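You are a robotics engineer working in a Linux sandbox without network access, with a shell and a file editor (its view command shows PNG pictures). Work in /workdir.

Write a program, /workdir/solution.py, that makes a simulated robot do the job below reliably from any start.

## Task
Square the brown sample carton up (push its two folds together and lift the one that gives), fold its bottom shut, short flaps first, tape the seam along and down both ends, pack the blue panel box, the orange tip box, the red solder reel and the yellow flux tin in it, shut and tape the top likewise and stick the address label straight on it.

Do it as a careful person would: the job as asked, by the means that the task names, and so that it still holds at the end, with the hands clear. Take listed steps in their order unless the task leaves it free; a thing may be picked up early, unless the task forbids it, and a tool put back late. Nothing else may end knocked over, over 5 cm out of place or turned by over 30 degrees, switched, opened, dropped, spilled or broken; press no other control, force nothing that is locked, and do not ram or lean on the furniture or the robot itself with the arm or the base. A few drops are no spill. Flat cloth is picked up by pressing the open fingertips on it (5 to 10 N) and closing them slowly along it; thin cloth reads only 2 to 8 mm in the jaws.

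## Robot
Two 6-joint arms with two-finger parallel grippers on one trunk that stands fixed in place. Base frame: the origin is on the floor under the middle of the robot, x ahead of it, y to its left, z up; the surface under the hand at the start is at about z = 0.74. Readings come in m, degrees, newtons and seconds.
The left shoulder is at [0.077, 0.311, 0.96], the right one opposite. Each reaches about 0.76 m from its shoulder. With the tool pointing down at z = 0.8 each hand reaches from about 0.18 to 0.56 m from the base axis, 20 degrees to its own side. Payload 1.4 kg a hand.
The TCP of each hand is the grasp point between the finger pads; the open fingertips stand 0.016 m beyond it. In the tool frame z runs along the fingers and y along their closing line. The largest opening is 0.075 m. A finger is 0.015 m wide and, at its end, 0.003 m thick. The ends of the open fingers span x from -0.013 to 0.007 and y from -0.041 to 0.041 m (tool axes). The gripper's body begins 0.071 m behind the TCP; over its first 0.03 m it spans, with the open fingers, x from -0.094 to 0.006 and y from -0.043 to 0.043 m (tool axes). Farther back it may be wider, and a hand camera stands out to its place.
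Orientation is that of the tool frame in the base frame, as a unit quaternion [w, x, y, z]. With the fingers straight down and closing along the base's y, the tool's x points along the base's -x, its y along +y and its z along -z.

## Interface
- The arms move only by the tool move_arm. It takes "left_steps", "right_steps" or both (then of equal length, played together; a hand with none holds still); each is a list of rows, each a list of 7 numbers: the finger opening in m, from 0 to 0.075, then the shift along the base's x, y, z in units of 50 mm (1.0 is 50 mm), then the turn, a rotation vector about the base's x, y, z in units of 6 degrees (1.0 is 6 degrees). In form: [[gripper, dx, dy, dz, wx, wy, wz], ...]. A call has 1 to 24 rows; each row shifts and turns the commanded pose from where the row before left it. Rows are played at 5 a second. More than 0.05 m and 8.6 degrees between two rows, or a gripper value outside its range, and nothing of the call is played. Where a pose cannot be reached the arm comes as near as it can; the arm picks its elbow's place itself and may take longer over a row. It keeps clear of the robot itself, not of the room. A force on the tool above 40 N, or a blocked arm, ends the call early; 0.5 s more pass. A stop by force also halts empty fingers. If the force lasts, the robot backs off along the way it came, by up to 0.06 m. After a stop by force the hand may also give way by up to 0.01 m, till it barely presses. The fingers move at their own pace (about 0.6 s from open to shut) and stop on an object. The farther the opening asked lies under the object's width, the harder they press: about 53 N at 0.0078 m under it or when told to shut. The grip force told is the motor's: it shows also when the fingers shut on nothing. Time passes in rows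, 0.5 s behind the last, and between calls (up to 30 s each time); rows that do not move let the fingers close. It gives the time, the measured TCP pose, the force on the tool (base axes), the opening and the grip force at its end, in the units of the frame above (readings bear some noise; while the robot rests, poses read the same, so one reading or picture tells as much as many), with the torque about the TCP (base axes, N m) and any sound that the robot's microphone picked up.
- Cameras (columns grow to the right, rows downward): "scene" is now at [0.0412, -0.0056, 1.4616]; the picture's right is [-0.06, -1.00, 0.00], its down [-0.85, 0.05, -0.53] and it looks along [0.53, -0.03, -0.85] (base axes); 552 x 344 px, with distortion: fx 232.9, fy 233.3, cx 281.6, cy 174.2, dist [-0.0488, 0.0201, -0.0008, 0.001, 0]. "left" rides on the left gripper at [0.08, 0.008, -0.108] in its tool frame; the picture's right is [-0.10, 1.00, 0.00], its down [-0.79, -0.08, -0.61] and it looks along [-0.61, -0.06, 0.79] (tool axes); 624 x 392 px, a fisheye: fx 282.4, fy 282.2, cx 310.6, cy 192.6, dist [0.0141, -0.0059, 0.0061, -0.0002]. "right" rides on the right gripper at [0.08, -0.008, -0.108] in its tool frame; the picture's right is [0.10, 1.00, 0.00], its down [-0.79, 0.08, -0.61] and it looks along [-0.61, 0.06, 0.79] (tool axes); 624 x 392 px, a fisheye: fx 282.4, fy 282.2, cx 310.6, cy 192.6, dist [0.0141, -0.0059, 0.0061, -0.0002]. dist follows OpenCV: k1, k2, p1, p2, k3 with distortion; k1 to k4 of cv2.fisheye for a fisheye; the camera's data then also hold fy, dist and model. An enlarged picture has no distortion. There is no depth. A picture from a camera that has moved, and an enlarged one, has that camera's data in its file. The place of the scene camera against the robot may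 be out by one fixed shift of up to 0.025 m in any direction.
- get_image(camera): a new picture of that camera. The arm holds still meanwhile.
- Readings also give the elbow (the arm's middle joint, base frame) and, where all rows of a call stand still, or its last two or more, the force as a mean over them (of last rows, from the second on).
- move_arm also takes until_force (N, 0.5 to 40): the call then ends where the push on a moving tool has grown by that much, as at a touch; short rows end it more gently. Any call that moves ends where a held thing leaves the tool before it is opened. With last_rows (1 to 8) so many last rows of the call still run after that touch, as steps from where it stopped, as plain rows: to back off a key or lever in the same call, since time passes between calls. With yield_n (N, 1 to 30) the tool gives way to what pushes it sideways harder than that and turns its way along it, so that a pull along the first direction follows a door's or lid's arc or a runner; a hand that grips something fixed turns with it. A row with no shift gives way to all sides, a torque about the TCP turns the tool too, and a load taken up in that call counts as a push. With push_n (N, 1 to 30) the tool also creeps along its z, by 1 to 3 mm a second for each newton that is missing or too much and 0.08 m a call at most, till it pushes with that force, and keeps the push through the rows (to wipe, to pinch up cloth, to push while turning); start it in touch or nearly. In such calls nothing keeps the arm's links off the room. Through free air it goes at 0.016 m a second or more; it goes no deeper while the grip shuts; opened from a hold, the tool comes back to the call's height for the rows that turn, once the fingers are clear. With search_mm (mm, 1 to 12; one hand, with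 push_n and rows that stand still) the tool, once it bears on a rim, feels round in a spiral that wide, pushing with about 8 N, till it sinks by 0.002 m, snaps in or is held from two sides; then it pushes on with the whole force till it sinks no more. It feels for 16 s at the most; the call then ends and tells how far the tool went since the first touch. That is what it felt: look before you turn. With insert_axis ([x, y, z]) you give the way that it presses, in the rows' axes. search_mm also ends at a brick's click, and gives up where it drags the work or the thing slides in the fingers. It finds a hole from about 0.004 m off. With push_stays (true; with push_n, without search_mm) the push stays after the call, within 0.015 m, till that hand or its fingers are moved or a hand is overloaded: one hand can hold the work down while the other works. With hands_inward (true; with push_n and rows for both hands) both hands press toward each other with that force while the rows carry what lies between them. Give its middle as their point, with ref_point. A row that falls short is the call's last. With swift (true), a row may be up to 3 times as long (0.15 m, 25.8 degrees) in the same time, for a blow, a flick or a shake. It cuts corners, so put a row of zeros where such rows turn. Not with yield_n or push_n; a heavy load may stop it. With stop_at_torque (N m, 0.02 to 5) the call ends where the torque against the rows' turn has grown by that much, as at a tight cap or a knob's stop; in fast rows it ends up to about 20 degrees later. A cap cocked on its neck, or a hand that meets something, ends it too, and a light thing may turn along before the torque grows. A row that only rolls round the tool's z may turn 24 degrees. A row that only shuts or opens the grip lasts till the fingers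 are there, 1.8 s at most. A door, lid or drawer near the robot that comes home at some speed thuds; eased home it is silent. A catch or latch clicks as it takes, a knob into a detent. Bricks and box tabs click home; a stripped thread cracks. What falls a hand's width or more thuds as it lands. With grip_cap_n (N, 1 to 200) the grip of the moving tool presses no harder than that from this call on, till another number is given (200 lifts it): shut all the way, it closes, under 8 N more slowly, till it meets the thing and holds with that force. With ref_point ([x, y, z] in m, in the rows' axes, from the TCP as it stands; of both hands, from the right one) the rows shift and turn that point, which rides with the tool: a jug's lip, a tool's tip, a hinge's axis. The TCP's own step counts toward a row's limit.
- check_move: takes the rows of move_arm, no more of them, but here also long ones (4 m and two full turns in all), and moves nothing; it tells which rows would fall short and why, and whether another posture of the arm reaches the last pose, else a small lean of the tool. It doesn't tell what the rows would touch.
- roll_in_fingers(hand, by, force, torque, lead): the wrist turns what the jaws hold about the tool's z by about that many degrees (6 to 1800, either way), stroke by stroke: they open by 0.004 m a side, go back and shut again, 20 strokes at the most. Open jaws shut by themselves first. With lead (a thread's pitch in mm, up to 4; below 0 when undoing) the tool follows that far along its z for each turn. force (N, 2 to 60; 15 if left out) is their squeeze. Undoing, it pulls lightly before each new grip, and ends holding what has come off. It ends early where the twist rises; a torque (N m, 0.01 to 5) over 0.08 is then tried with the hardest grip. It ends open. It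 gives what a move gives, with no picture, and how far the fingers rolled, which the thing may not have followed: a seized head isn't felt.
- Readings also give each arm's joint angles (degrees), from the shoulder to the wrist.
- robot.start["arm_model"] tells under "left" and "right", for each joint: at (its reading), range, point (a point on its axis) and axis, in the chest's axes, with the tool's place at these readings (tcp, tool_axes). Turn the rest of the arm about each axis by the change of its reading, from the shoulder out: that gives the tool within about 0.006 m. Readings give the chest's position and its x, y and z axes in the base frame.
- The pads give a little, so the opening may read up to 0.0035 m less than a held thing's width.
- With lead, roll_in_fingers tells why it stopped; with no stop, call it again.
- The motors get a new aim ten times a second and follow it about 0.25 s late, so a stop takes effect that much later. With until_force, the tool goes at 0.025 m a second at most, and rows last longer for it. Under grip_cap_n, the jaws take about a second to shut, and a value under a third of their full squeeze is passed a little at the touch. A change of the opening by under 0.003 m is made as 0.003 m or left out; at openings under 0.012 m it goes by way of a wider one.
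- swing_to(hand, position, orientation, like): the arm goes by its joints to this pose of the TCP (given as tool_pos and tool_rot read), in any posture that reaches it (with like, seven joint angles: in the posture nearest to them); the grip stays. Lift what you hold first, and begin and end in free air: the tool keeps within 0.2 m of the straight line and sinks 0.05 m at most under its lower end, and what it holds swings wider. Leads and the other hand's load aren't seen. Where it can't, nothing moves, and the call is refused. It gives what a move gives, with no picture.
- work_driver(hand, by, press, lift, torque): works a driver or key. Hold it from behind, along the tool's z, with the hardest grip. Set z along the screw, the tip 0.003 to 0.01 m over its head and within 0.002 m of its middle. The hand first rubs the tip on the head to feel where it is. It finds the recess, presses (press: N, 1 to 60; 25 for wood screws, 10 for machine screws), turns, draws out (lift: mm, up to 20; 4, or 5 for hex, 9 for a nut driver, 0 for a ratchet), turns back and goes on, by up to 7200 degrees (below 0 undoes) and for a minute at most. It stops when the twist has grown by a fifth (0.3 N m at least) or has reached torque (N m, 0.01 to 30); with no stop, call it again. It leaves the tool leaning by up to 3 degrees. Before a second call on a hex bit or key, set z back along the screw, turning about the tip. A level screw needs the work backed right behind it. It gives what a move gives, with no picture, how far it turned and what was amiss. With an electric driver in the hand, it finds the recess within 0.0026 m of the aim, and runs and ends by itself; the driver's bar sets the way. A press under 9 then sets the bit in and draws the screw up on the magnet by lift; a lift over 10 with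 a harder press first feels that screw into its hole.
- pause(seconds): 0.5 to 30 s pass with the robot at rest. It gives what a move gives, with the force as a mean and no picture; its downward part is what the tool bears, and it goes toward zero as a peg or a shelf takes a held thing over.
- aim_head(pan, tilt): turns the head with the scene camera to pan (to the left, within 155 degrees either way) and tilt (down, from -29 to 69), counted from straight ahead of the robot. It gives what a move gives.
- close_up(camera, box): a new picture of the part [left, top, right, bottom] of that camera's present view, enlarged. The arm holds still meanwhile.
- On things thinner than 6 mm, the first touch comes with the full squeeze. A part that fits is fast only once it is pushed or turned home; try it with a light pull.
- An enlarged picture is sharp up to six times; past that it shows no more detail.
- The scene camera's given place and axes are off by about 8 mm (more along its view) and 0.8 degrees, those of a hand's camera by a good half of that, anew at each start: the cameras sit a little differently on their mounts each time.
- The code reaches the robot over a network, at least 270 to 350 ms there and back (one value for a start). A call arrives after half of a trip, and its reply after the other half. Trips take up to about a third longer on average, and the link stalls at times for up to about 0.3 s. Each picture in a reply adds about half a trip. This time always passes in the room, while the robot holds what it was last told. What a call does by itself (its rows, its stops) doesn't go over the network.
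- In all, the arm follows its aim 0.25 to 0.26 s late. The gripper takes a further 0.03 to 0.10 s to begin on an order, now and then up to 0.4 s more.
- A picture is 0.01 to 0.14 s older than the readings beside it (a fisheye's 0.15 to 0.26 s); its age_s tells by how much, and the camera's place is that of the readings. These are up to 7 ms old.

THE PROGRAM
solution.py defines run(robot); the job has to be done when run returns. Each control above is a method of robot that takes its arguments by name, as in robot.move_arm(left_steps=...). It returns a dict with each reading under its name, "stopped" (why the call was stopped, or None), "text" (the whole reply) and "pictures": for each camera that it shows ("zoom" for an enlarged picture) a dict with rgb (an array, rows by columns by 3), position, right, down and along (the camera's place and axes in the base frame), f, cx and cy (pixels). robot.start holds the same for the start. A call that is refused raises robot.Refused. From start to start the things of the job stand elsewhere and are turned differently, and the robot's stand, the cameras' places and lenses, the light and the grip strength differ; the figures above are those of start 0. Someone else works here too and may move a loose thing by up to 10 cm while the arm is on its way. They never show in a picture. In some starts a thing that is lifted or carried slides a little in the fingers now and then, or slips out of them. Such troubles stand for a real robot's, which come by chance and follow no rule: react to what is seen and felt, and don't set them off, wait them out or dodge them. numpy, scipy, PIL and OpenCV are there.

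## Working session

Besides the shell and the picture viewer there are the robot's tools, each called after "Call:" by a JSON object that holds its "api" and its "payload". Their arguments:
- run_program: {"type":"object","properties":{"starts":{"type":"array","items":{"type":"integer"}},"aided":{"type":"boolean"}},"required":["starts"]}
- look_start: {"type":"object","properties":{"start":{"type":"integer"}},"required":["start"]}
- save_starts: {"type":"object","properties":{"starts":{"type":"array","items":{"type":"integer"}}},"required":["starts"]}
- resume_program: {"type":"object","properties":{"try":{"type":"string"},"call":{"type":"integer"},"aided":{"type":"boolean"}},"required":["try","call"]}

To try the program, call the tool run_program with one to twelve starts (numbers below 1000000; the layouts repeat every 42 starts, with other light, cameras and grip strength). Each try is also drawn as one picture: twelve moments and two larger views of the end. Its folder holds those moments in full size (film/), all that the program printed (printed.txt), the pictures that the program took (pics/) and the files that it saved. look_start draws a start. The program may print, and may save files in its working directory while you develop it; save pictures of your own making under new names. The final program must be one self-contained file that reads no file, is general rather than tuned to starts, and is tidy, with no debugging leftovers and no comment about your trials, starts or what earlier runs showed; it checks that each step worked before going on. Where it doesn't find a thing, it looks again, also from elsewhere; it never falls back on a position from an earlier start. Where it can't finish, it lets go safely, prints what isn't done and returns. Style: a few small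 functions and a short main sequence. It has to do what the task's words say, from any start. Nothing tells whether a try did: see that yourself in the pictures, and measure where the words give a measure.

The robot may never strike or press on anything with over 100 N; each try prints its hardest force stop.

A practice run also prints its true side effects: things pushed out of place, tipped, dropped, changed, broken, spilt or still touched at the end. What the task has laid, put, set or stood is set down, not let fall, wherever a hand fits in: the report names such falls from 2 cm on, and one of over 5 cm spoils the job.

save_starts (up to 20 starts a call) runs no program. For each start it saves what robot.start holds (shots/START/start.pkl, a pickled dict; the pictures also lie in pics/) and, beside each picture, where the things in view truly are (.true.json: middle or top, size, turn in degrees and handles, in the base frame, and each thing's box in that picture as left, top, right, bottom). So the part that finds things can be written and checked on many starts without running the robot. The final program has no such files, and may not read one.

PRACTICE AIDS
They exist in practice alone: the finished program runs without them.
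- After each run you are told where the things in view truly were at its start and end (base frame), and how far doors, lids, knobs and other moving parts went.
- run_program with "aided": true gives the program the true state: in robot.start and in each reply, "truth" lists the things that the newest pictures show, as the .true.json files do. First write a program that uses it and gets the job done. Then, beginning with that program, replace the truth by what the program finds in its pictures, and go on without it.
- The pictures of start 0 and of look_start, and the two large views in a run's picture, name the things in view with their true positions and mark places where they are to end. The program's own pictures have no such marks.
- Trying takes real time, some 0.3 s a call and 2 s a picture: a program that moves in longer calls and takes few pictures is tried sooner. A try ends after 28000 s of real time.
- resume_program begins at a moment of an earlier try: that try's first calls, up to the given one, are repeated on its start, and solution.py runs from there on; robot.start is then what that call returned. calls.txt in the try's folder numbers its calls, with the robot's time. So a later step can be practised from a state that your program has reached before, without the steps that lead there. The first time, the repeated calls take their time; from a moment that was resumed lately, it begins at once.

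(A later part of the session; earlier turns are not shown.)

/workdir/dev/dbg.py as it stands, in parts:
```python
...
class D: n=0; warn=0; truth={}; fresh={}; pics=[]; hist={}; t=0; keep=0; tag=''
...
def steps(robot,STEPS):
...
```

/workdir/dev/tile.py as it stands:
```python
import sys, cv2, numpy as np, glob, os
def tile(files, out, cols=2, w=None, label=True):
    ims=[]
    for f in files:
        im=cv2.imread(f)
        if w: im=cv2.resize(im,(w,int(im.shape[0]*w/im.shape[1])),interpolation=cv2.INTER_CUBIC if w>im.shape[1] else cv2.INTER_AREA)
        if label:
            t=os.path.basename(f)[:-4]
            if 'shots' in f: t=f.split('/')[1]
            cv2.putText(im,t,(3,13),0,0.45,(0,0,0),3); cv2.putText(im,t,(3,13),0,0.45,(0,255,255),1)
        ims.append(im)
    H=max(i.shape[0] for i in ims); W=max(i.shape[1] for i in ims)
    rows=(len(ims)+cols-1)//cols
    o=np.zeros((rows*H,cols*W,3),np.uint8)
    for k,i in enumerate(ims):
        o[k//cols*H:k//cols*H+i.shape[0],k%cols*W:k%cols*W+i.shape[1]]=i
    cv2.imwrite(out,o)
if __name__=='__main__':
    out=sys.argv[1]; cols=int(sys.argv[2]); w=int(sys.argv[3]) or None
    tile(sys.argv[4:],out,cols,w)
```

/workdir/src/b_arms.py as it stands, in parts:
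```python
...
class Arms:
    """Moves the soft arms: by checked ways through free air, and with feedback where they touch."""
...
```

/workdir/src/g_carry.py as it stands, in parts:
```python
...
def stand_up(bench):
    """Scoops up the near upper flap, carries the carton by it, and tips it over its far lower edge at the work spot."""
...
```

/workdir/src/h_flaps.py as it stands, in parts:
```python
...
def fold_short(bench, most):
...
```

Call:
{"api": "run_program", "payload": {"starts": [1,6,8], "aided": true}}

```text
start 1: the program ran to its end; ended at 356 s after 176 calls; force stops 0; side effects: none; picture: runs/074_start1/film.png
truly, at the start (base frame, m): blue panel box middle [0.692, 0.183, 0.759], turned -10.0 degrees; brown sample carton inside top [0.463, 0.144, 0.818], turned -92.0 degrees; orange tip box middle [0.599, -0.431, 0.752], turned -138.0 degrees; red solder reel middle [0.619, 0.311, 0.756], turned 157.0 degrees; yellow flux tin middle [0.443, -0.392, 0.755], turned 170.0 degrees; address label middle [0.448, 0.335, 0.815], turned -90.0 degrees; brown sample carton back bottom flap middle [0.414, -0.005, 0.751], turned to 0.0 degrees (shut 90.0, open 0.0); brown sample carton back wall middle [0.501, -0.007, 0.751], turned to 178.0 degrees (shut 90.0, open 0.0); brown sample carton front bottom flap middle [0.419, 0.145, 0.742], turned to 0.0 degrees (shut 90.0, open 0.0); brown sample carton left bottom flap middle [0.424, 0.18, 0.748], turned to 0.0 degrees (shut 90.0, open 0.0); label feeder middle [0.481, 0.335, 0.777], turned -90.0 degrees; brown sample carton back top flap middle [0.587, -0.01, 0.751], turned to 0.0 degrees (shut 90.0, open 0.0); red tape gun middle [0.519, -0.256, 0.769], turned 10.0 degrees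; brown sample carton left wall middle [0.506, 0.178, 0.748], turned to 2.0 degrees (shut 90.0, open 0.0); brown sample carton front top flap middle [0.592, 0.14, 0.742], turned to 0.0 degrees (shut 90.0, open 0.0)
truly, at the end (base frame, m): brown sample carton middle [0.351, -0.013, 0.864], turned -87.0 degrees; blue panel box middle [0.692, 0.183, 0.759], turned -10.0 degrees; brown sample carton inside top [0.427, -0.008, 0.906], turned -87.0 degrees; orange tip box middle [0.599, -0.431, 0.752], turned -138.0 degrees; red solder reel middle [0.619, 0.311, 0.756], turned 157.0 degrees; yellow flux tin middle [0.443, -0.392, 0.755], turned 170.0 degrees; address label middle [0.448, 0.335, 0.815], turned -90.0 degrees; brown sample carton right bottom flap middle [0.433, -0.091, 0.93], turned to 55.1 degrees (shut 90.0, open 0.0); brown sample carton left bottom flap middle [0.422, 0.069, 0.929], turned to 56.4 degrees (shut 90.0, open 0.0); brown sample carton front bottom flap middle [0.35, -0.013, 0.95], turned to -1.4 degrees (shut 90.0, open 0.0); brown sample carton back bottom flap middle [0.504, -0.01, 0.95], turned to 0.9 degrees (shut 90.0, open 0.0); brown sample carton right wall middle [0.434, -0.123, 0.864], turned to 87.8 degrees (shut 90.0, open 0.0); brown sample carton left wall middle [0.421, 0.101, 0.864], turned to 87.8 degrees (shut 90.0, open 0.0); brown sample carton back wall middle [0.504, -0.01, 0.864], turned to 92.2 degrees (shut 90.0, open 0.0); brown sample carton right top flap middle [0.433, -0.123, 0.782], turned to 0.0 degrees (shut 90.0, open 0.0); brown sample carton left top flap middle [0.421, 0.101, 0.782], turned to 0.1 degrees (shut 90.0, open 0.0)
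truly, parts that move: brown sample carton back bottom flap turns from 90 (shut) to 0 (open) degrees: 0 at the start, -3.5 to 1.2 on the way, 0.9 at the end; brown sample carton back wall turns from 90 (shut) to 0 (open) degrees: 178 at the start, 45 to 178 on the way, 92.2 at the end; brown sample carton front bottom flap turns from 90 (shut) to 0 (open) degrees: 0 at the start, -2.6 to 0.1 on the way, -1.4 at the end; brown sample carton left bottom flap turns from 90 (shut) to 0 (open) degrees: 0 at the start, 0 to 103.3 on the way, 56.4 at the end; brown sample carton back top flap turns from 90 (shut) to 0 (open) degrees: 0 at the start, 0 to 0.3 on the way, 0.3 at the end; brown sample carton left wall turns from 90 (shut) to 0 (open) degrees: 2 at the start, 2 to 135 on the way, 87.8 at the end; brown sample carton front top flap turns from 90 (shut) to 0 (open) degrees: 0 at the start, 0 to 1.6 on the way, 1.2 at the end; brown sample carton left top flap turns from 90 (shut) to 0 (open) degrees: 0 at the start, 0 to 0.1 on the way, 0.1 at the end

start 6: the program ran to its end; ended at 190 s after 104 calls; force stops 0; side effects: none; picture: runs/074_start6/film.png
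truly, at the start (base frame, m): blue panel box middle [0.586, 0.222, 0.759], turned -166.0 degrees; brown sample carton inside top [0.259, 0.016, 0.82], turned -111.0 degrees; orange tip box middle [0.651, -0.388, 0.752], turned -147.0 degrees; red solder reel middle [0.541, -0.024, 0.756], turned -112.0 degrees; yellow flux tin middle [0.345, -0.474, 0.755], turned -161.0 degrees; address label middle [0.299, 0.355, 0.815], turned -122.0 degrees; brown sample carton left bottom flap middle [0.234, 0.064, 0.75], turned to 0.0 degrees (shut 90.0, open 0.0); brown sample carton left wall middle [0.311, 0.035, 0.751], turned to 2.0 degrees (shut 90.0, open 0.0); brown sample carton front bottom flap middle [0.218, 0.033, 0.743], turned to 0.0 degrees (shut 90.0, open 0.0); brown sample carton left top flap middle [0.388, 0.005, 0.752], turned to 0.0 degrees (shut 90.0, open 0.0); brown sample carton front top flap middle [0.379, -0.029, 0.745], turned to 0.0 degrees (shut 90.0, open 0.0); red tape gun middle [0.369, -0.256, 0.769], turned 10.0 degrees; brown sample carton back bottom flap middle [0.164, -0.107, 0.75], turned to 0.0 degrees (shut 90.0, open 0.0); brown sample carton back wall middle [0.245, -0.138, 0.751], turned to 178.0 degrees (shut 90.0, open 0.0); label feeder middle [0.327, 0.338, 0.777], turned -122.0 degrees; brown sample carton back top flap middle [0.326, -0.169, 0.751], turned to 0.1 degrees (shut 90.0, open 0.0)
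truly, at the end (base frame, m): blue panel box middle [0.586, 0.222, 0.759], turned -166.0 degrees; brown sample carton inside top [0.231, 0.013, 0.818], turned -107.0 degrees; orange tip box middle [0.651, -0.388, 0.752], turned -147.0 degrees; red solder reel middle [0.541, -0.024, 0.756], turned -112.0 degrees; yellow flux tin middle [0.345, -0.474, 0.755], turned -161.0 degrees; address label middle [0.299, 0.355, 0.815], turned -122.0 degrees; brown sample carton back wall middle [0.226, -0.142, 0.751], turned to 178.0 degrees (shut 90.0, open 0.0); brown sample carton back top flap middle [0.309, -0.168, 0.751], turned to -0.2 degrees (shut 90.0, open 0.0); brown sample carton left wall middle [0.282, 0.034, 0.748], turned to 2.0 degrees (shut 90.0, open 0.0); brown sample carton left bottom flap middle [0.203, 0.059, 0.748], turned to -0.1 degrees (shut 90.0, open 0.0); brown sample carton front bottom flap middle [0.189, 0.027, 0.742], turned to 0.4 degrees (shut 90.0, open 0.0); brown sample carton back bottom flap middle [0.144, -0.116, 0.751], turned to 0.2 degrees (shut 90.0, open 0.0); brown sample carton left top flap middle [0.36, 0.009, 0.748], turned to 0.0 degrees (shut 90.0, open 0.0); brown sample carton front top flap middle [0.354, -0.025, 0.742], turned to 0.3 degrees (shut 90.0, open 0.0); label feeder middle [0.327, 0.338, 0.777], turned -122.0 degrees; red tape gun middle [0.459, -0.476, 0.769], turned 74.0 degrees
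truly, parts that move: brown sample carton left bottom flap turns from 90 (shut) to 0 (open) degrees: 0 at the start, -0.1 to 0 on the way, -0.1 at the end; brown sample carton left wall turns from 90 (shut) to 0 (open) degrees: 2 at the start, 2 to 2 on the way, 2 at the end; brown sample carton front bottom flap turns from 90 (shut) to 0 (open) degrees: 0 at the start, 0 to 0.4 on the way, 0.4 at the end; brown sample carton left top flap turns from 90 (shut) to 0 (open) degrees: 0 at the start, 0 to 0.1 on the way, 0 at the end; brown sample carton front top flap turns from 90 (shut) to 0 (open) degrees: 0 at the start, 0 to 0.3 on the way, 0.3 at the end; brown sample carton back bottom flap turns from 90 (shut) to 0 (open) degrees: 0 at the start, 0 to 0.2 on the way, 0.2 at the end; brown sample carton back wall turns from 90 (shut) to 0 (open) degrees: 178 at the start, 178 to 178 on the way, 178 at the end; brown sample carton back top flap turns from 90 (shut) to 0 (open) degrees: 0.1 at the start, -0.2 to 0.1 on the way, -0.2 at the end

start 8: the program ran to its end; ended at 338 s after 153 calls; force stops 0; side effects: none; picture: runs/074_start8/film.png
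truly, at the start (base frame, m): blue panel box middle [0.54, 0.332, 0.759], turned -57.0 degrees; brown sample carton inside top [0.267, 0.156, 0.818], turned -106.0 degrees; orange tip box middle [0.258, -0.423, 0.752], turned -114.0 degrees; red solder reel middle [0.389, 0.353, 0.756], turned -101.0 degrees; yellow flux tin middle [0.466, -0.479, 0.755], turned 55.0 degrees; address label middle [0.235, 0.345, 0.815], turned -88.0 degrees; brown sample carton left wall middle [0.317, 0.178, 0.748], turned to 2.0 degrees (shut 90.0, open 0.0); red tape gun middle [0.319, -0.256, 0.769], turned 10.0 degrees; label feeder middle [0.268, 0.346, 0.777], turned -88.0 degrees; brown sample carton left bottom flap middle [0.237, 0.201, 0.748], turned to 0.0 degrees (shut 90.0, open 0.0); brown sample carton left top flap middle [0.396, 0.156, 0.748], turned to 0.0 degrees (shut 90.0, open 0.0); brown sample carton front bottom flap middle [0.224, 0.168, 0.742], turned to 0.0 degrees (shut 90.0, open 0.0); brown sample carton front top flap middle [0.39, 0.121, 0.742], turned to 0.0 degrees (shut 90.0, open 0.0); brown sample carton back wall middle [0.266, 0.0, 0.751], turned to 178.0 degrees (shut 90.0, open 0.0); brown sample carton back bottom flap middle [0.183, 0.024, 0.751], turned to 0.0 degrees (shut 90.0, open 0.0); brown sample carton back top flap middle [0.349, -0.023, 0.751], turned to 0.0 degrees (shut 90.0, open 0.0)
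truly, at the end (base frame, m): brown sample carton middle [0.422, 0.071, 0.742], turned -89.0 degrees; blue panel box middle [0.54, 0.332, 0.759], turned -57.0 degrees; brown sample carton inside top [0.38, 0.07, 0.819], turned -89.0 degrees; orange tip box middle [0.258, -0.423, 0.752], turned -114.0 degrees; red solder reel middle [0.389, 0.353, 0.756], turned -101.0 degrees; yellow flux tin middle [0.466, -0.479, 0.755], turned 55.0 degrees; address label middle [0.235, 0.345, 0.815], turned -88.0 degrees; brown sample carton back bottom flap middle [0.336, 0.063, 0.895], turned to 0.6 degrees (shut 90.0, open 0.0); brown sample carton back wall middle [0.422, 0.065, 0.895], turned to 92.4 degrees (shut 90.0, open 0.0); brown sample carton left bottom flap middle [0.337, 0.178, 0.819], turned to -0.0 degrees (shut 90.0, open 0.0); brown sample carton right bottom flap middle [0.343, -0.045, 0.818], turned to 0.0 degrees (shut 90.0, open 0.0); brown sample carton back top flap middle [0.509, 0.068, 0.895], turned to 0.1 degrees (shut 90.0, open 0.0); brown sample carton left wall middle [0.42, 0.18, 0.819], turned to 87.6 degrees (shut 90.0, open 0.0); brown sample carton right wall middle [0.425, -0.043, 0.819], turned to 87.6 degrees (shut 90.0, open 0.0); brown sample carton front bottom flap middle [0.336, 0.069, 0.742], turned to 0.5 degrees (shut 90.0, open 0.0); red tape gun middle [0.386, -0.406, 0.769], turned 54.0 degrees
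truly, parts that move: brown sample carton left wall turns from 90 (shut) to 0 (open) degrees: 2 at the start, 2 to 135 on the way, 87.6 at the end; brown sample carton left bottom flap turns from 90 (shut) to 0 (open) degrees: 0 at the start, 0 to 0 on the way, -0 at the end; brown sample carton left top flap turns from 90 (shut) to 0 (open) degrees: 0 at the start, 0 to 0 on the way, -0 at the end; brown sample carton front bottom flap turns from 90 (shut) to 0 (open) degrees: 0 at the start, 0 to 0.5 on the way, 0.5 at the end; brown sample carton front top flap turns from 90 (shut) to 0 (open) degrees: 0 at the start, 0 to 0.1 on the way, 0 at the end; brown sample carton back wall turns from 90 (shut) to 0 (open) degrees: 178 at the start, 45 to 178 on the way, 92.4 at the end; brown sample carton back bottom flap turns from 90 (shut) to 0 (open) degrees: 0 at the start, -1.1 to 0.6 on the way, 0.6 at the end; brown sample carton back top flap turns from 90 (shut) to 0 (open) degrees: 0 at the start, 0 to 0.1 on the way, 0.1 at the end
```

```bash
cd /workdir; dev/lg 074 survey 50
```

```text
runs/074_start1
== survey call 30 t=47
#32 t=58 find gun (0.522,-0.257,10,0) err 3,-1,0
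#44 t=81 find gun (0.539,-0.350,70,0) err 3,-3,1
#47 t=88 find carton (0.505,0.066,-90,0) tilt None lw=2
== aside call 47 t=88
#48 t=88 find carton (0.505,0.066,-90,0) tilt None lw=2
#51 t=102 find carton (0.505,0.066,-90,0) tilt None lw=2
#54 t=112 find carton (0.428,0.003,-86,0) err 1,-2,0 tilt 0 lw=2
#57 t=123 find carton (0.420,0.077,-86,2) err -2,-3,0 tilt 0 lw=2
#94 t=220 find carton (0.432,-0.038,-84,93) tilt None lw=93
== square call 94 t=220
#98 t=233 find carton (0.432,-0.037,-84,93) tilt None lw=93
#108 t=260 find carton (0.427,-0.016,-87,2) err 2,4,0 tilt 90 lw=85
== stand call 108 t=260
 low comfort fold_short 0.07
#111 t=268 find carton (0.427,-0.015,-87,2) err 2,4,0 tilt 90 lw=85
#130 t=294 find carton (0.429,-0.013,-86,48) err 3,2,0 tilt 90 lbf=56 lw=87 rbf=53
 low comfort fold_short 0.07
#133 t=298 find carton (0.428,-0.014,-86,50) err 2,1,0 tilt 90 lbf=56 lw=87 rbf=53
#153 t=324 find carton (0.429,-0.012,-87,64) err 2,2,0 tilt 90 lbf=56 lw=87 rbf=54
 low comfort fold_short 0.07
#156 t=328 find carton (0.429,-0.012,-87,50) err 2,2,0 tilt 90 lbf=56 lw=87 rbf=54
#176 t=355 find carton (0.429,-0.010,-87,64) err 2,1,0 tilt 90 lbf=56 lw=87 rbf=55
ile "solution.py", line 1495, in steps
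 fold_pair(bench, plan, 4)
<run_path>.Trouble: the flaps do not fold
real 254 sim 355 calls 176
runs/074_start6
== survey call 30 t=44
#32 t=52 find gun (0.367,-0.254,10,0) err -2,2,0
#44 t=74 find gun (0.456,-0.475,75,0) err -3,1,1
#47 t=80 find carton (0.251,-0.074,-108,0) tilt None
== aside call 47 t=80
#48 t=80 find carton (0.251,-0.075,-109,0) tilt None
 low comfort drag_flat -0.70
#51 t=94 find carton (0.254,-0.075,-108,0) tilt None lw=2
 ! 52 move_arm ["right hand out of reach: row 8 (row 8: the arm would meet the robot's body; short by 0.006 m and 0.0 degrees)"]
#53 t=97 find carton (0.217,-0.058,-66,0) tilt None lw=2
 low comfort drag_flat -1.93
#58 t=108 find carton (0.253,-0.074,-108,0) tilt None lw=2
 low comfort drag_flat -0.55
#61 t=112 find carton (0.255,-0.074,-108,0) tilt None lw=2
 ! 62 move_arm ["right hand out of reach: row 8 (row 8: the arm would meet the robot's body; short by 0.007 m and 0.0 degrees)"]
#63 t=115 find carton (0.226,-0.056,-63,0) tilt None lw=2
 low comfort drag_flat -1.73
#68 t=127 find carton (0.238,-0.068,-62,0) tilt None lw=2
 low comfort drag_flat -1.29
#71 t=129 find carton (0.255,-0.076,-108,0) tilt None lw=2
 low comfort drag_flat -0.45
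#74 t=132 find carton (0.255,-0.076,-108,0) tilt None lw=2
 ! 75 move_arm ["right hand out of reach: row 8 (row 8: the arm would meet the robot's body; short by 0.007 m and 0.0 degrees)"]
#76 t=135 find carton (0.222,-0.060,-66,0) tilt None lw=2
 low comfort drag_flat -1.74
#81 t=147 find carton (0.249,-0.073,-106,0) tilt None lw=2
 low comfort drag_flat -0.59
#84 t=150 find carton (0.250,-0.072,-105,0) tilt None lw=2
 ! 85 move_arm ["right hand out of reach: row 8 (row 8: the arm would meet the robot's body; short by 0.006 m and 0.0 degrees)"]
#86 t=153 find carton (0.216,-0.057,-65,0) tilt None lw=2
 low comfort drag_flat -2.01
#91 t=165 find carton (0.250,-0.072,-105,0) tilt None lw=2
 low comfort drag_flat -0.56
#94 t=169 find carton (0.250,-0.072,-105,0) tilt None lw=2
 ! 95 move_arm ["right hand out of reach: row 8 (row 8: the arm would meet the robot's body; short by 0.007 m and 0.0 degrees)"]
#96 t=172 find carton (0.216,-0.056,-65,0) tilt None lw=2
 low comfort drag_flat -2.01
#101 t=185 find carton (0.250,-0.072,-105,0) tilt None lw=2
 low comfort drag_flat -0.56
 ! 102 move_arm ['left hand out of reach: row 8 (row 8: the arm would meet the other arm; short by 0.018 m and 1.0 degrees)']
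 ! 103 move_arm ['left hand out of reach: row 1 (row 1: the arm would meet the other arm; short by 0.015 m and 1.0 degrees)']
 ! 104 move_arm ['left hand out of reach: row 1 (row 1: the arm would meet the other arm; short by 0.015 m and 1.0 degrees)']
uare_up
 lay_out(bench)
 drag_flat(bench, goal)
 bench.arms.glide(*bench.approach(CARTON, plan), step=.008)
 self.go(stages[0])
 self.arms.travel(hand, aim, self.obstacles(*but))
<run_path>.Trouble: the left arm was stopped on its way
real 169 sim 190 calls 104
runs/074_start8
== survey call 30 t=44
#32 t=52 find gun (0.319,-0.256,11,0) err 0,0,0
#36 t=63 find gun (0.401,-0.248,10,0) err 1,1,1
#38 t=65 find gun (0.401,-0.248,10,0) err 1,1,1
#50 t=86 find gun (0.385,-0.405,55,0) err -1,1,0
#53 t=91 find carton (0.285,0.072,-104,0) tilt None lw=2
== aside call 53 t=91
#54 t=91 find carton (0.285,0.072,-104,0) tilt None lw=2
#57 t=105 find carton (0.285,0.072,-104,0) tilt None lw=2
#60 t=114 find carton (0.407,0.081,-86,0) tilt None lw=2
#63 t=126 find carton (0.401,0.154,-87,2) tilt None lw=2
#100 t=220 find carton (0.410,0.055,-84,93) tilt None lw=93
== square call 100 t=220
#105 t=235 find carton (0.412,0.056,-85,92) tilt None lw=93
#112 t=248 find carton (0.426,0.067,-87,90) tilt None lw=90
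#117 t=263 find carton (0.427,0.065,-88,90) tilt None lw=90
 ! 121 move_arm ['stopped in row 5 (left hand): the held thing left the tool']
#125 t=276 find carton (0.415,0.069,-87,88) tilt None lw=88
#132 t=295 find carton (0.416,0.069,-87,88) tilt None lw=88
#139 t=307 find carton (0.426,0.066,-85,88) tilt None lw=88
#145 t=324 find carton (0.428,0.065,-86,88) tilt None lw=88
 ! 149 move_arm ['stopped in row 5 (left hand): the held thing left the tool']
#153 t=337 find carton (0.422,0.073,-89,87) tilt None lw=87
<run_path>.Trouble: the carton cannot be stood up
real 236 sim 337 calls 153
```

```bash
cd /workdir; cat > dev/x4.py <<'E'
def once(b):
    D.verbose=2; D.split=1
    lg=Arms.let_go
    def stop(a,*k): 1/0
    Arms.let_go=stop
    stand_up(b)
def short(b):
    D.verbose=2; b.arms.wait=lambda s: 1/0
    f=Arms.follow
    def follow(a,*S,**k):
        D.verbose=0; f(a,*S[:7],**k); D.verbose=2; k.update(most=1,limit=14,tries=1); return f(a,*S[7:],**k)
    Arms.follow=follow
    fold_short(b,147)
def run(robot):
    steps(robot,[('square',0),('stand',once),('short',short)])
E
dev/res "074_start8:square 074_start1:stand" dev/x4.py
```

```text
runs/074_start8 square call 100
runs/074_start1 stand call 108
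15:09:13
```

Call:
{"api": "resume_program", "payload": {"try": "074_start8", "call": 100, "aided": true}}

```text
start 8: the program ran to its end; ended at 249 s after 16 calls; force stops 0; side effects: none; picture: runs/075_start8/film.png
truly, at the start (base frame, m): blue panel box middle [0.54, 0.332, 0.759], turned -57.0 degrees; brown sample carton inside top [0.267, 0.156, 0.818], turned -106.0 degrees; orange tip box middle [0.258, -0.423, 0.752], turned -114.0 degrees; red solder reel middle [0.389, 0.353, 0.756], turned -101.0 degrees; yellow flux tin middle [0.466, -0.479, 0.755], turned 55.0 degrees; address label middle [0.235, 0.345, 0.815], turned -88.0 degrees; brown sample carton left wall middle [0.317, 0.178, 0.748], turned to 2.0 degrees (shut 90.0, open 0.0); red tape gun middle [0.319, -0.256, 0.769], turned 10.0 degrees; label feeder middle [0.268, 0.346, 0.777], turned -88.0 degrees; brown sample carton left bottom flap middle [0.237, 0.201, 0.748], turned to 0.0 degrees (shut 90.0, open 0.0); brown sample carton left top flap middle [0.396, 0.156, 0.748], turned to 0.0 degrees (shut 90.0, open 0.0); brown sample carton front bottom flap middle [0.224, 0.168, 0.742], turned to 0.0 degrees (shut 90.0, open 0.0); brown sample carton front top flap middle [0.39, 0.121, 0.742], turned to 0.0 degrees (shut 90.0, open 0.0); brown sample carton back wall middle [0.266, 0.0, 0.751], turned to 178.0 degrees (shut 90.0, open 0.0); brown sample carton back bottom flap middle [0.183, 0.024, 0.751], turned to 0.0 degrees (shut 90.0, open 0.0); brown sample carton back top flap middle [0.349, -0.023, 0.751], turned to 0.0 degrees (shut 90.0, open 0.0)
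truly, at the end (base frame, m): brown sample carton middle [0.424, 0.065, 0.742], turned -88.0 degrees; blue panel box middle [0.54, 0.332, 0.759], turned -57.0 degrees; brown sample carton inside top [0.382, 0.064, 0.819], turned -88.0 degrees; orange tip box middle [0.258, -0.423, 0.752], turned -114.0 degrees; red solder reel middle [0.389, 0.353, 0.756], turned -101.0 degrees; yellow flux tin middle [0.466, -0.479, 0.755], turned 55.0 degrees; address label middle [0.235, 0.345, 0.815], turned -88.0 degrees; brown sample carton back wall middle [0.424, 0.066, 0.896], turned to 89.7 degrees (shut 90.0, open 0.0); brown sample carton back bottom flap middle [0.338, 0.064, 0.896], turned to -0.2 degrees (shut 90.0, open 0.0); brown sample carton back top flap middle [0.51, 0.068, 0.896], turned to 0.0 degrees (shut 90.0, open 0.0); brown sample carton right wall middle [0.427, -0.046, 0.819], turned to 90.3 degrees (shut 90.0, open 0.0); brown sample carton right bottom flap middle [0.345, -0.049, 0.818], turned to 0.0 degrees (shut 90.0, open 0.0); brown sample carton left wall middle [0.421, 0.177, 0.819], turned to 90.3 degrees (shut 90.0, open 0.0); brown sample carton right top flap middle [0.51, -0.044, 0.819], turned to 0.0 degrees (shut 90.0, open 0.0); brown sample carton left bottom flap middle [0.339, 0.175, 0.819], turned to -0.0 degrees (shut 90.0, open 0.0); brown sample carton left top flap middle [0.503, 0.179, 0.819], turned to -0.0 degrees (shut 90.0, open 0.0)
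truly, parts that move: brown sample carton left wall turns from 90 (shut) to 0 (open) degrees: 2 at the start, 2 to 135 on the way, 90.3 at the end; brown sample carton left bottom flap turns from 90 (shut) to 0 (open) degrees: 0 at the start, 0 to 0 on the way, -0 at the end; brown sample carton left top flap turns from 90 (shut) to 0 (open) degrees: 0 at the start, 0 to 0 on the way, -0 at the end; brown sample carton front bottom flap turns from 90 (shut) to 0 (open) degrees: 0 at the start, 0 to 0.2 on the way, 0.2 at the end; brown sample carton front top flap turns from 90 (shut) to 0 (open) degrees: 0 at the start, 0 to 0.1 on the way, 0 at the end; brown sample carton back wall turns from 90 (shut) to 0 (open) degrees: 178 at the start, 45 to 178 on the way, 89.7 at the end; brown sample carton back bottom flap turns from 90 (shut) to 0 (open) degrees: 0 at the start, -0.2 to 0 on the way, -0.2 at the end; brown sample carton back top flap turns from 90 (shut) to 0 (open) degrees: 0 at the start, 0 to 0 on the way, 0 at the end
```

Call:
{"api": "resume_program", "payload": {"try": "074_start1", "call": 108, "aided": true}}

```text
start 1: the program ran to its end; ended at 297 s after 27 calls; force stops 0; side effects: so carton left bottom is still touched; so carton right bottom is still touched; so carton front bottom is still touched; picture: runs/076_start1/film.png
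truly, at the start (base frame, m): blue panel box middle [0.692, 0.183, 0.759], turned -10.0 degrees; brown sample carton inside top [0.463, 0.144, 0.818], turned -92.0 degrees; orange tip box middle [0.599, -0.431, 0.752], turned -138.0 degrees; red solder reel middle [0.619, 0.311, 0.756], turned 157.0 degrees; yellow flux tin middle [0.443, -0.392, 0.755], turned 170.0 degrees; address label middle [0.448, 0.335, 0.815], turned -90.0 degrees; brown sample carton back bottom flap middle [0.414, -0.005, 0.751], turned to 0.0 degrees (shut 90.0, open 0.0); brown sample carton back wall middle [0.501, -0.007, 0.751], turned to 178.0 degrees (shut 90.0, open 0.0); brown sample carton front bottom flap middle [0.419, 0.145, 0.742], turned to 0.0 degrees (shut 90.0, open 0.0); brown sample carton left bottom flap middle [0.424, 0.18, 0.748], turned to 0.0 degrees (shut 90.0, open 0.0); label feeder middle [0.481, 0.335, 0.777], turned -90.0 degrees; brown sample carton back top flap middle [0.587, -0.01, 0.751], turned to 0.0 degrees (shut 90.0, open 0.0); red tape gun middle [0.519, -0.256, 0.769], turned 10.0 degrees; brown sample carton left wall middle [0.506, 0.178, 0.748], turned to 2.0 degrees (shut 90.0, open 0.0); brown sample carton front top flap middle [0.592, 0.14, 0.742], turned to 0.0 degrees (shut 90.0, open 0.0)
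truly, at the end (base frame, m): brown sample carton middle [0.349, -0.022, 0.868], turned -86.0 degrees; brown sample carton inside top [0.425, -0.019, 0.912], turned -86.0 degrees; orange tip box middle [0.599, -0.431, 0.752], turned -138.0 degrees; red solder reel middle [0.619, 0.311, 0.756], turned 157.0 degrees; yellow flux tin middle [0.443, -0.392, 0.755], turned 170.0 degrees; address label middle [0.448, 0.335, 0.815], turned -90.0 degrees; brown sample carton left bottom flap middle [0.42, 0.075, 0.887], turned to 143.9 degrees (shut 90.0, open 0.0); brown sample carton right bottom flap middle [0.43, -0.103, 0.88], turned to 142.4 degrees (shut 90.0, open 0.0); brown sample carton left wall middle [0.418, 0.098, 0.874], turned to 92.5 degrees (shut 90.0, open 0.0); brown sample carton right wall middle [0.433, -0.125, 0.865], turned to 92.5 degrees (shut 90.0, open 0.0); brown sample carton left top flap middle [0.42, 0.101, 0.792], turned to 0.1 degrees (shut 90.0, open 0.0); brown sample carton right top flap middle [0.435, -0.122, 0.783], turned to 0.0 degrees (shut 90.0, open 0.0); brown sample carton back wall middle [0.502, -0.006, 0.872], turned to 87.5 degrees (shut 90.0, open 0.0); brown sample carton front bottom flap middle [0.346, -0.026, 0.954], turned to -2.1 degrees (shut 90.0, open 0.0); brown sample carton front top flap middle [0.354, -0.018, 0.782], turned to 4.6 degrees (shut 90.0, open 0.0); brown sample carton back bottom flap middle [0.501, -0.009, 0.958], turned to -1.3 degrees (shut 90.0, open 0.0)
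truly, parts that move: brown sample carton back bottom flap turns from 90 (shut) to 0 (open) degrees: 0 at the start, -3.5 to 0.7 on the way, -1.3 at the end; brown sample carton back wall turns from 90 (shut) to 0 (open) degrees: 178 at the start, 45 to 178 on the way, 87.5 at the end; brown sample carton front bottom flap turns from 90 (shut) to 0 (open) degrees: 0 at the start, -2.1 to 0.1 on the way, -2.1 at the end; brown sample carton left bottom flap turns from 90 (shut) to 0 (open) degrees: 0 at the start, 0 to 143.9 on the way, 143.9 at the end; brown sample carton back top flap turns from 90 (shut) to 0 (open) degrees: 0 at the start, 0 to 0.3 on the way, 0.3 at the end; brown sample carton left wall turns from 90 (shut) to 0 (open) degrees: 2 at the start, 2 to 135 on the way, 92.5 at the end; brown sample carton front top flap turns from 90 (shut) to 0 (open) degrees: 0 at the start, -0.7 to 4.6 on the way, 4.6 at the end; brown sample carton left top flap turns from 90 (shut) to 0 (open) degrees: 0 at the start, 0 to 0.1 on the way, 0.1 at the end
```

```bash
cd /workdir; dev/lg 075 - 30; dev/lg 076 - 30; python3 dev/tile.py view/a.png 5 380 $(ls runs/075*/pics/*zoom.png | tail -10) $(ls runs/076*/pics/*zoom.png | tail -5)
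```

```text
runs/075_start8
#105 t=235 find carton (0.412,0.056,-85,92) tilt None lw=93
#107 L [0 1 3] [-1 0 2] w60 [0 0] None None lw=93
#109 L [-2 0 -5] [-1 0 -1] w40 [416 56] -85.0 7 lw=92
#111 L [0 -1 -2] [0 0 0] w25 [0 0] None None lw=90
#113 L [-1 0 -2] [-1 1 0] w13 [0 0] None None lw=90
#115 L [-1 -1 -1] [-2 2 -2] w0 [0 0] None None lw=90
 stand_up(b)
 arms.let_go(hand, .04)
 def stop(a,*k): 1/0
ZeroDivisionError: division by zero
real 21 sim 249 calls 116
runs/076_start1
 low comfort fold_short 0.07
#111 t=268 find carton (0.427,-0.015,-87,2) err 2,4,0 tilt 90 lw=85
#125 L [4 -6 3] [0 4 3] w0 R [0 6 2] [-1 -4 3] w0 [351 -18] -87.0 90 lbf=76 lw=87 rbf=80
#127 L [5 -7 6] [-1 1 3] w0 R [1 5 6] [1 -3 7] w0 [352 -18] -87.0 90 lbf=85 lw=87 rbf=89
#129 L [12 -9 11] [3 0 6] w0 R [8 7 15] [0 -2 8] w0 [359 -17] -87.0 90 lbf=92 lw=87 rbf=92
#131 L [7 -7 -4] [-1 1 1] w0 R [11 11 24] [-3 -2 14] w0 [360 -17] -87.0 90 lbf=117 lw=87 rbf=95
#133 L [-11 -3 -4] [1 -3 1] w0 R [-14 8 -9] [0 3 11] w0 [347 -17] -86.0 90 lbf=128 lw=91 rbf=138
#135 L [-7 -3 1] [2 -4 4] w0 R [-14 8 2] [3 5 12] w0 [349 -22] -86.0 88 fbf=-2 ftf=4 lbf=143 lw=92 rbf=142
 fold_short(b,147)
 fold_pair(bench, plan, 4)
 bench.arms.wait(30)
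 D.verbose=2; b.arms.wait=lambda s: 1/0
ZeroDivisionError: division by zero
real 35 sim 296 calls 135
```

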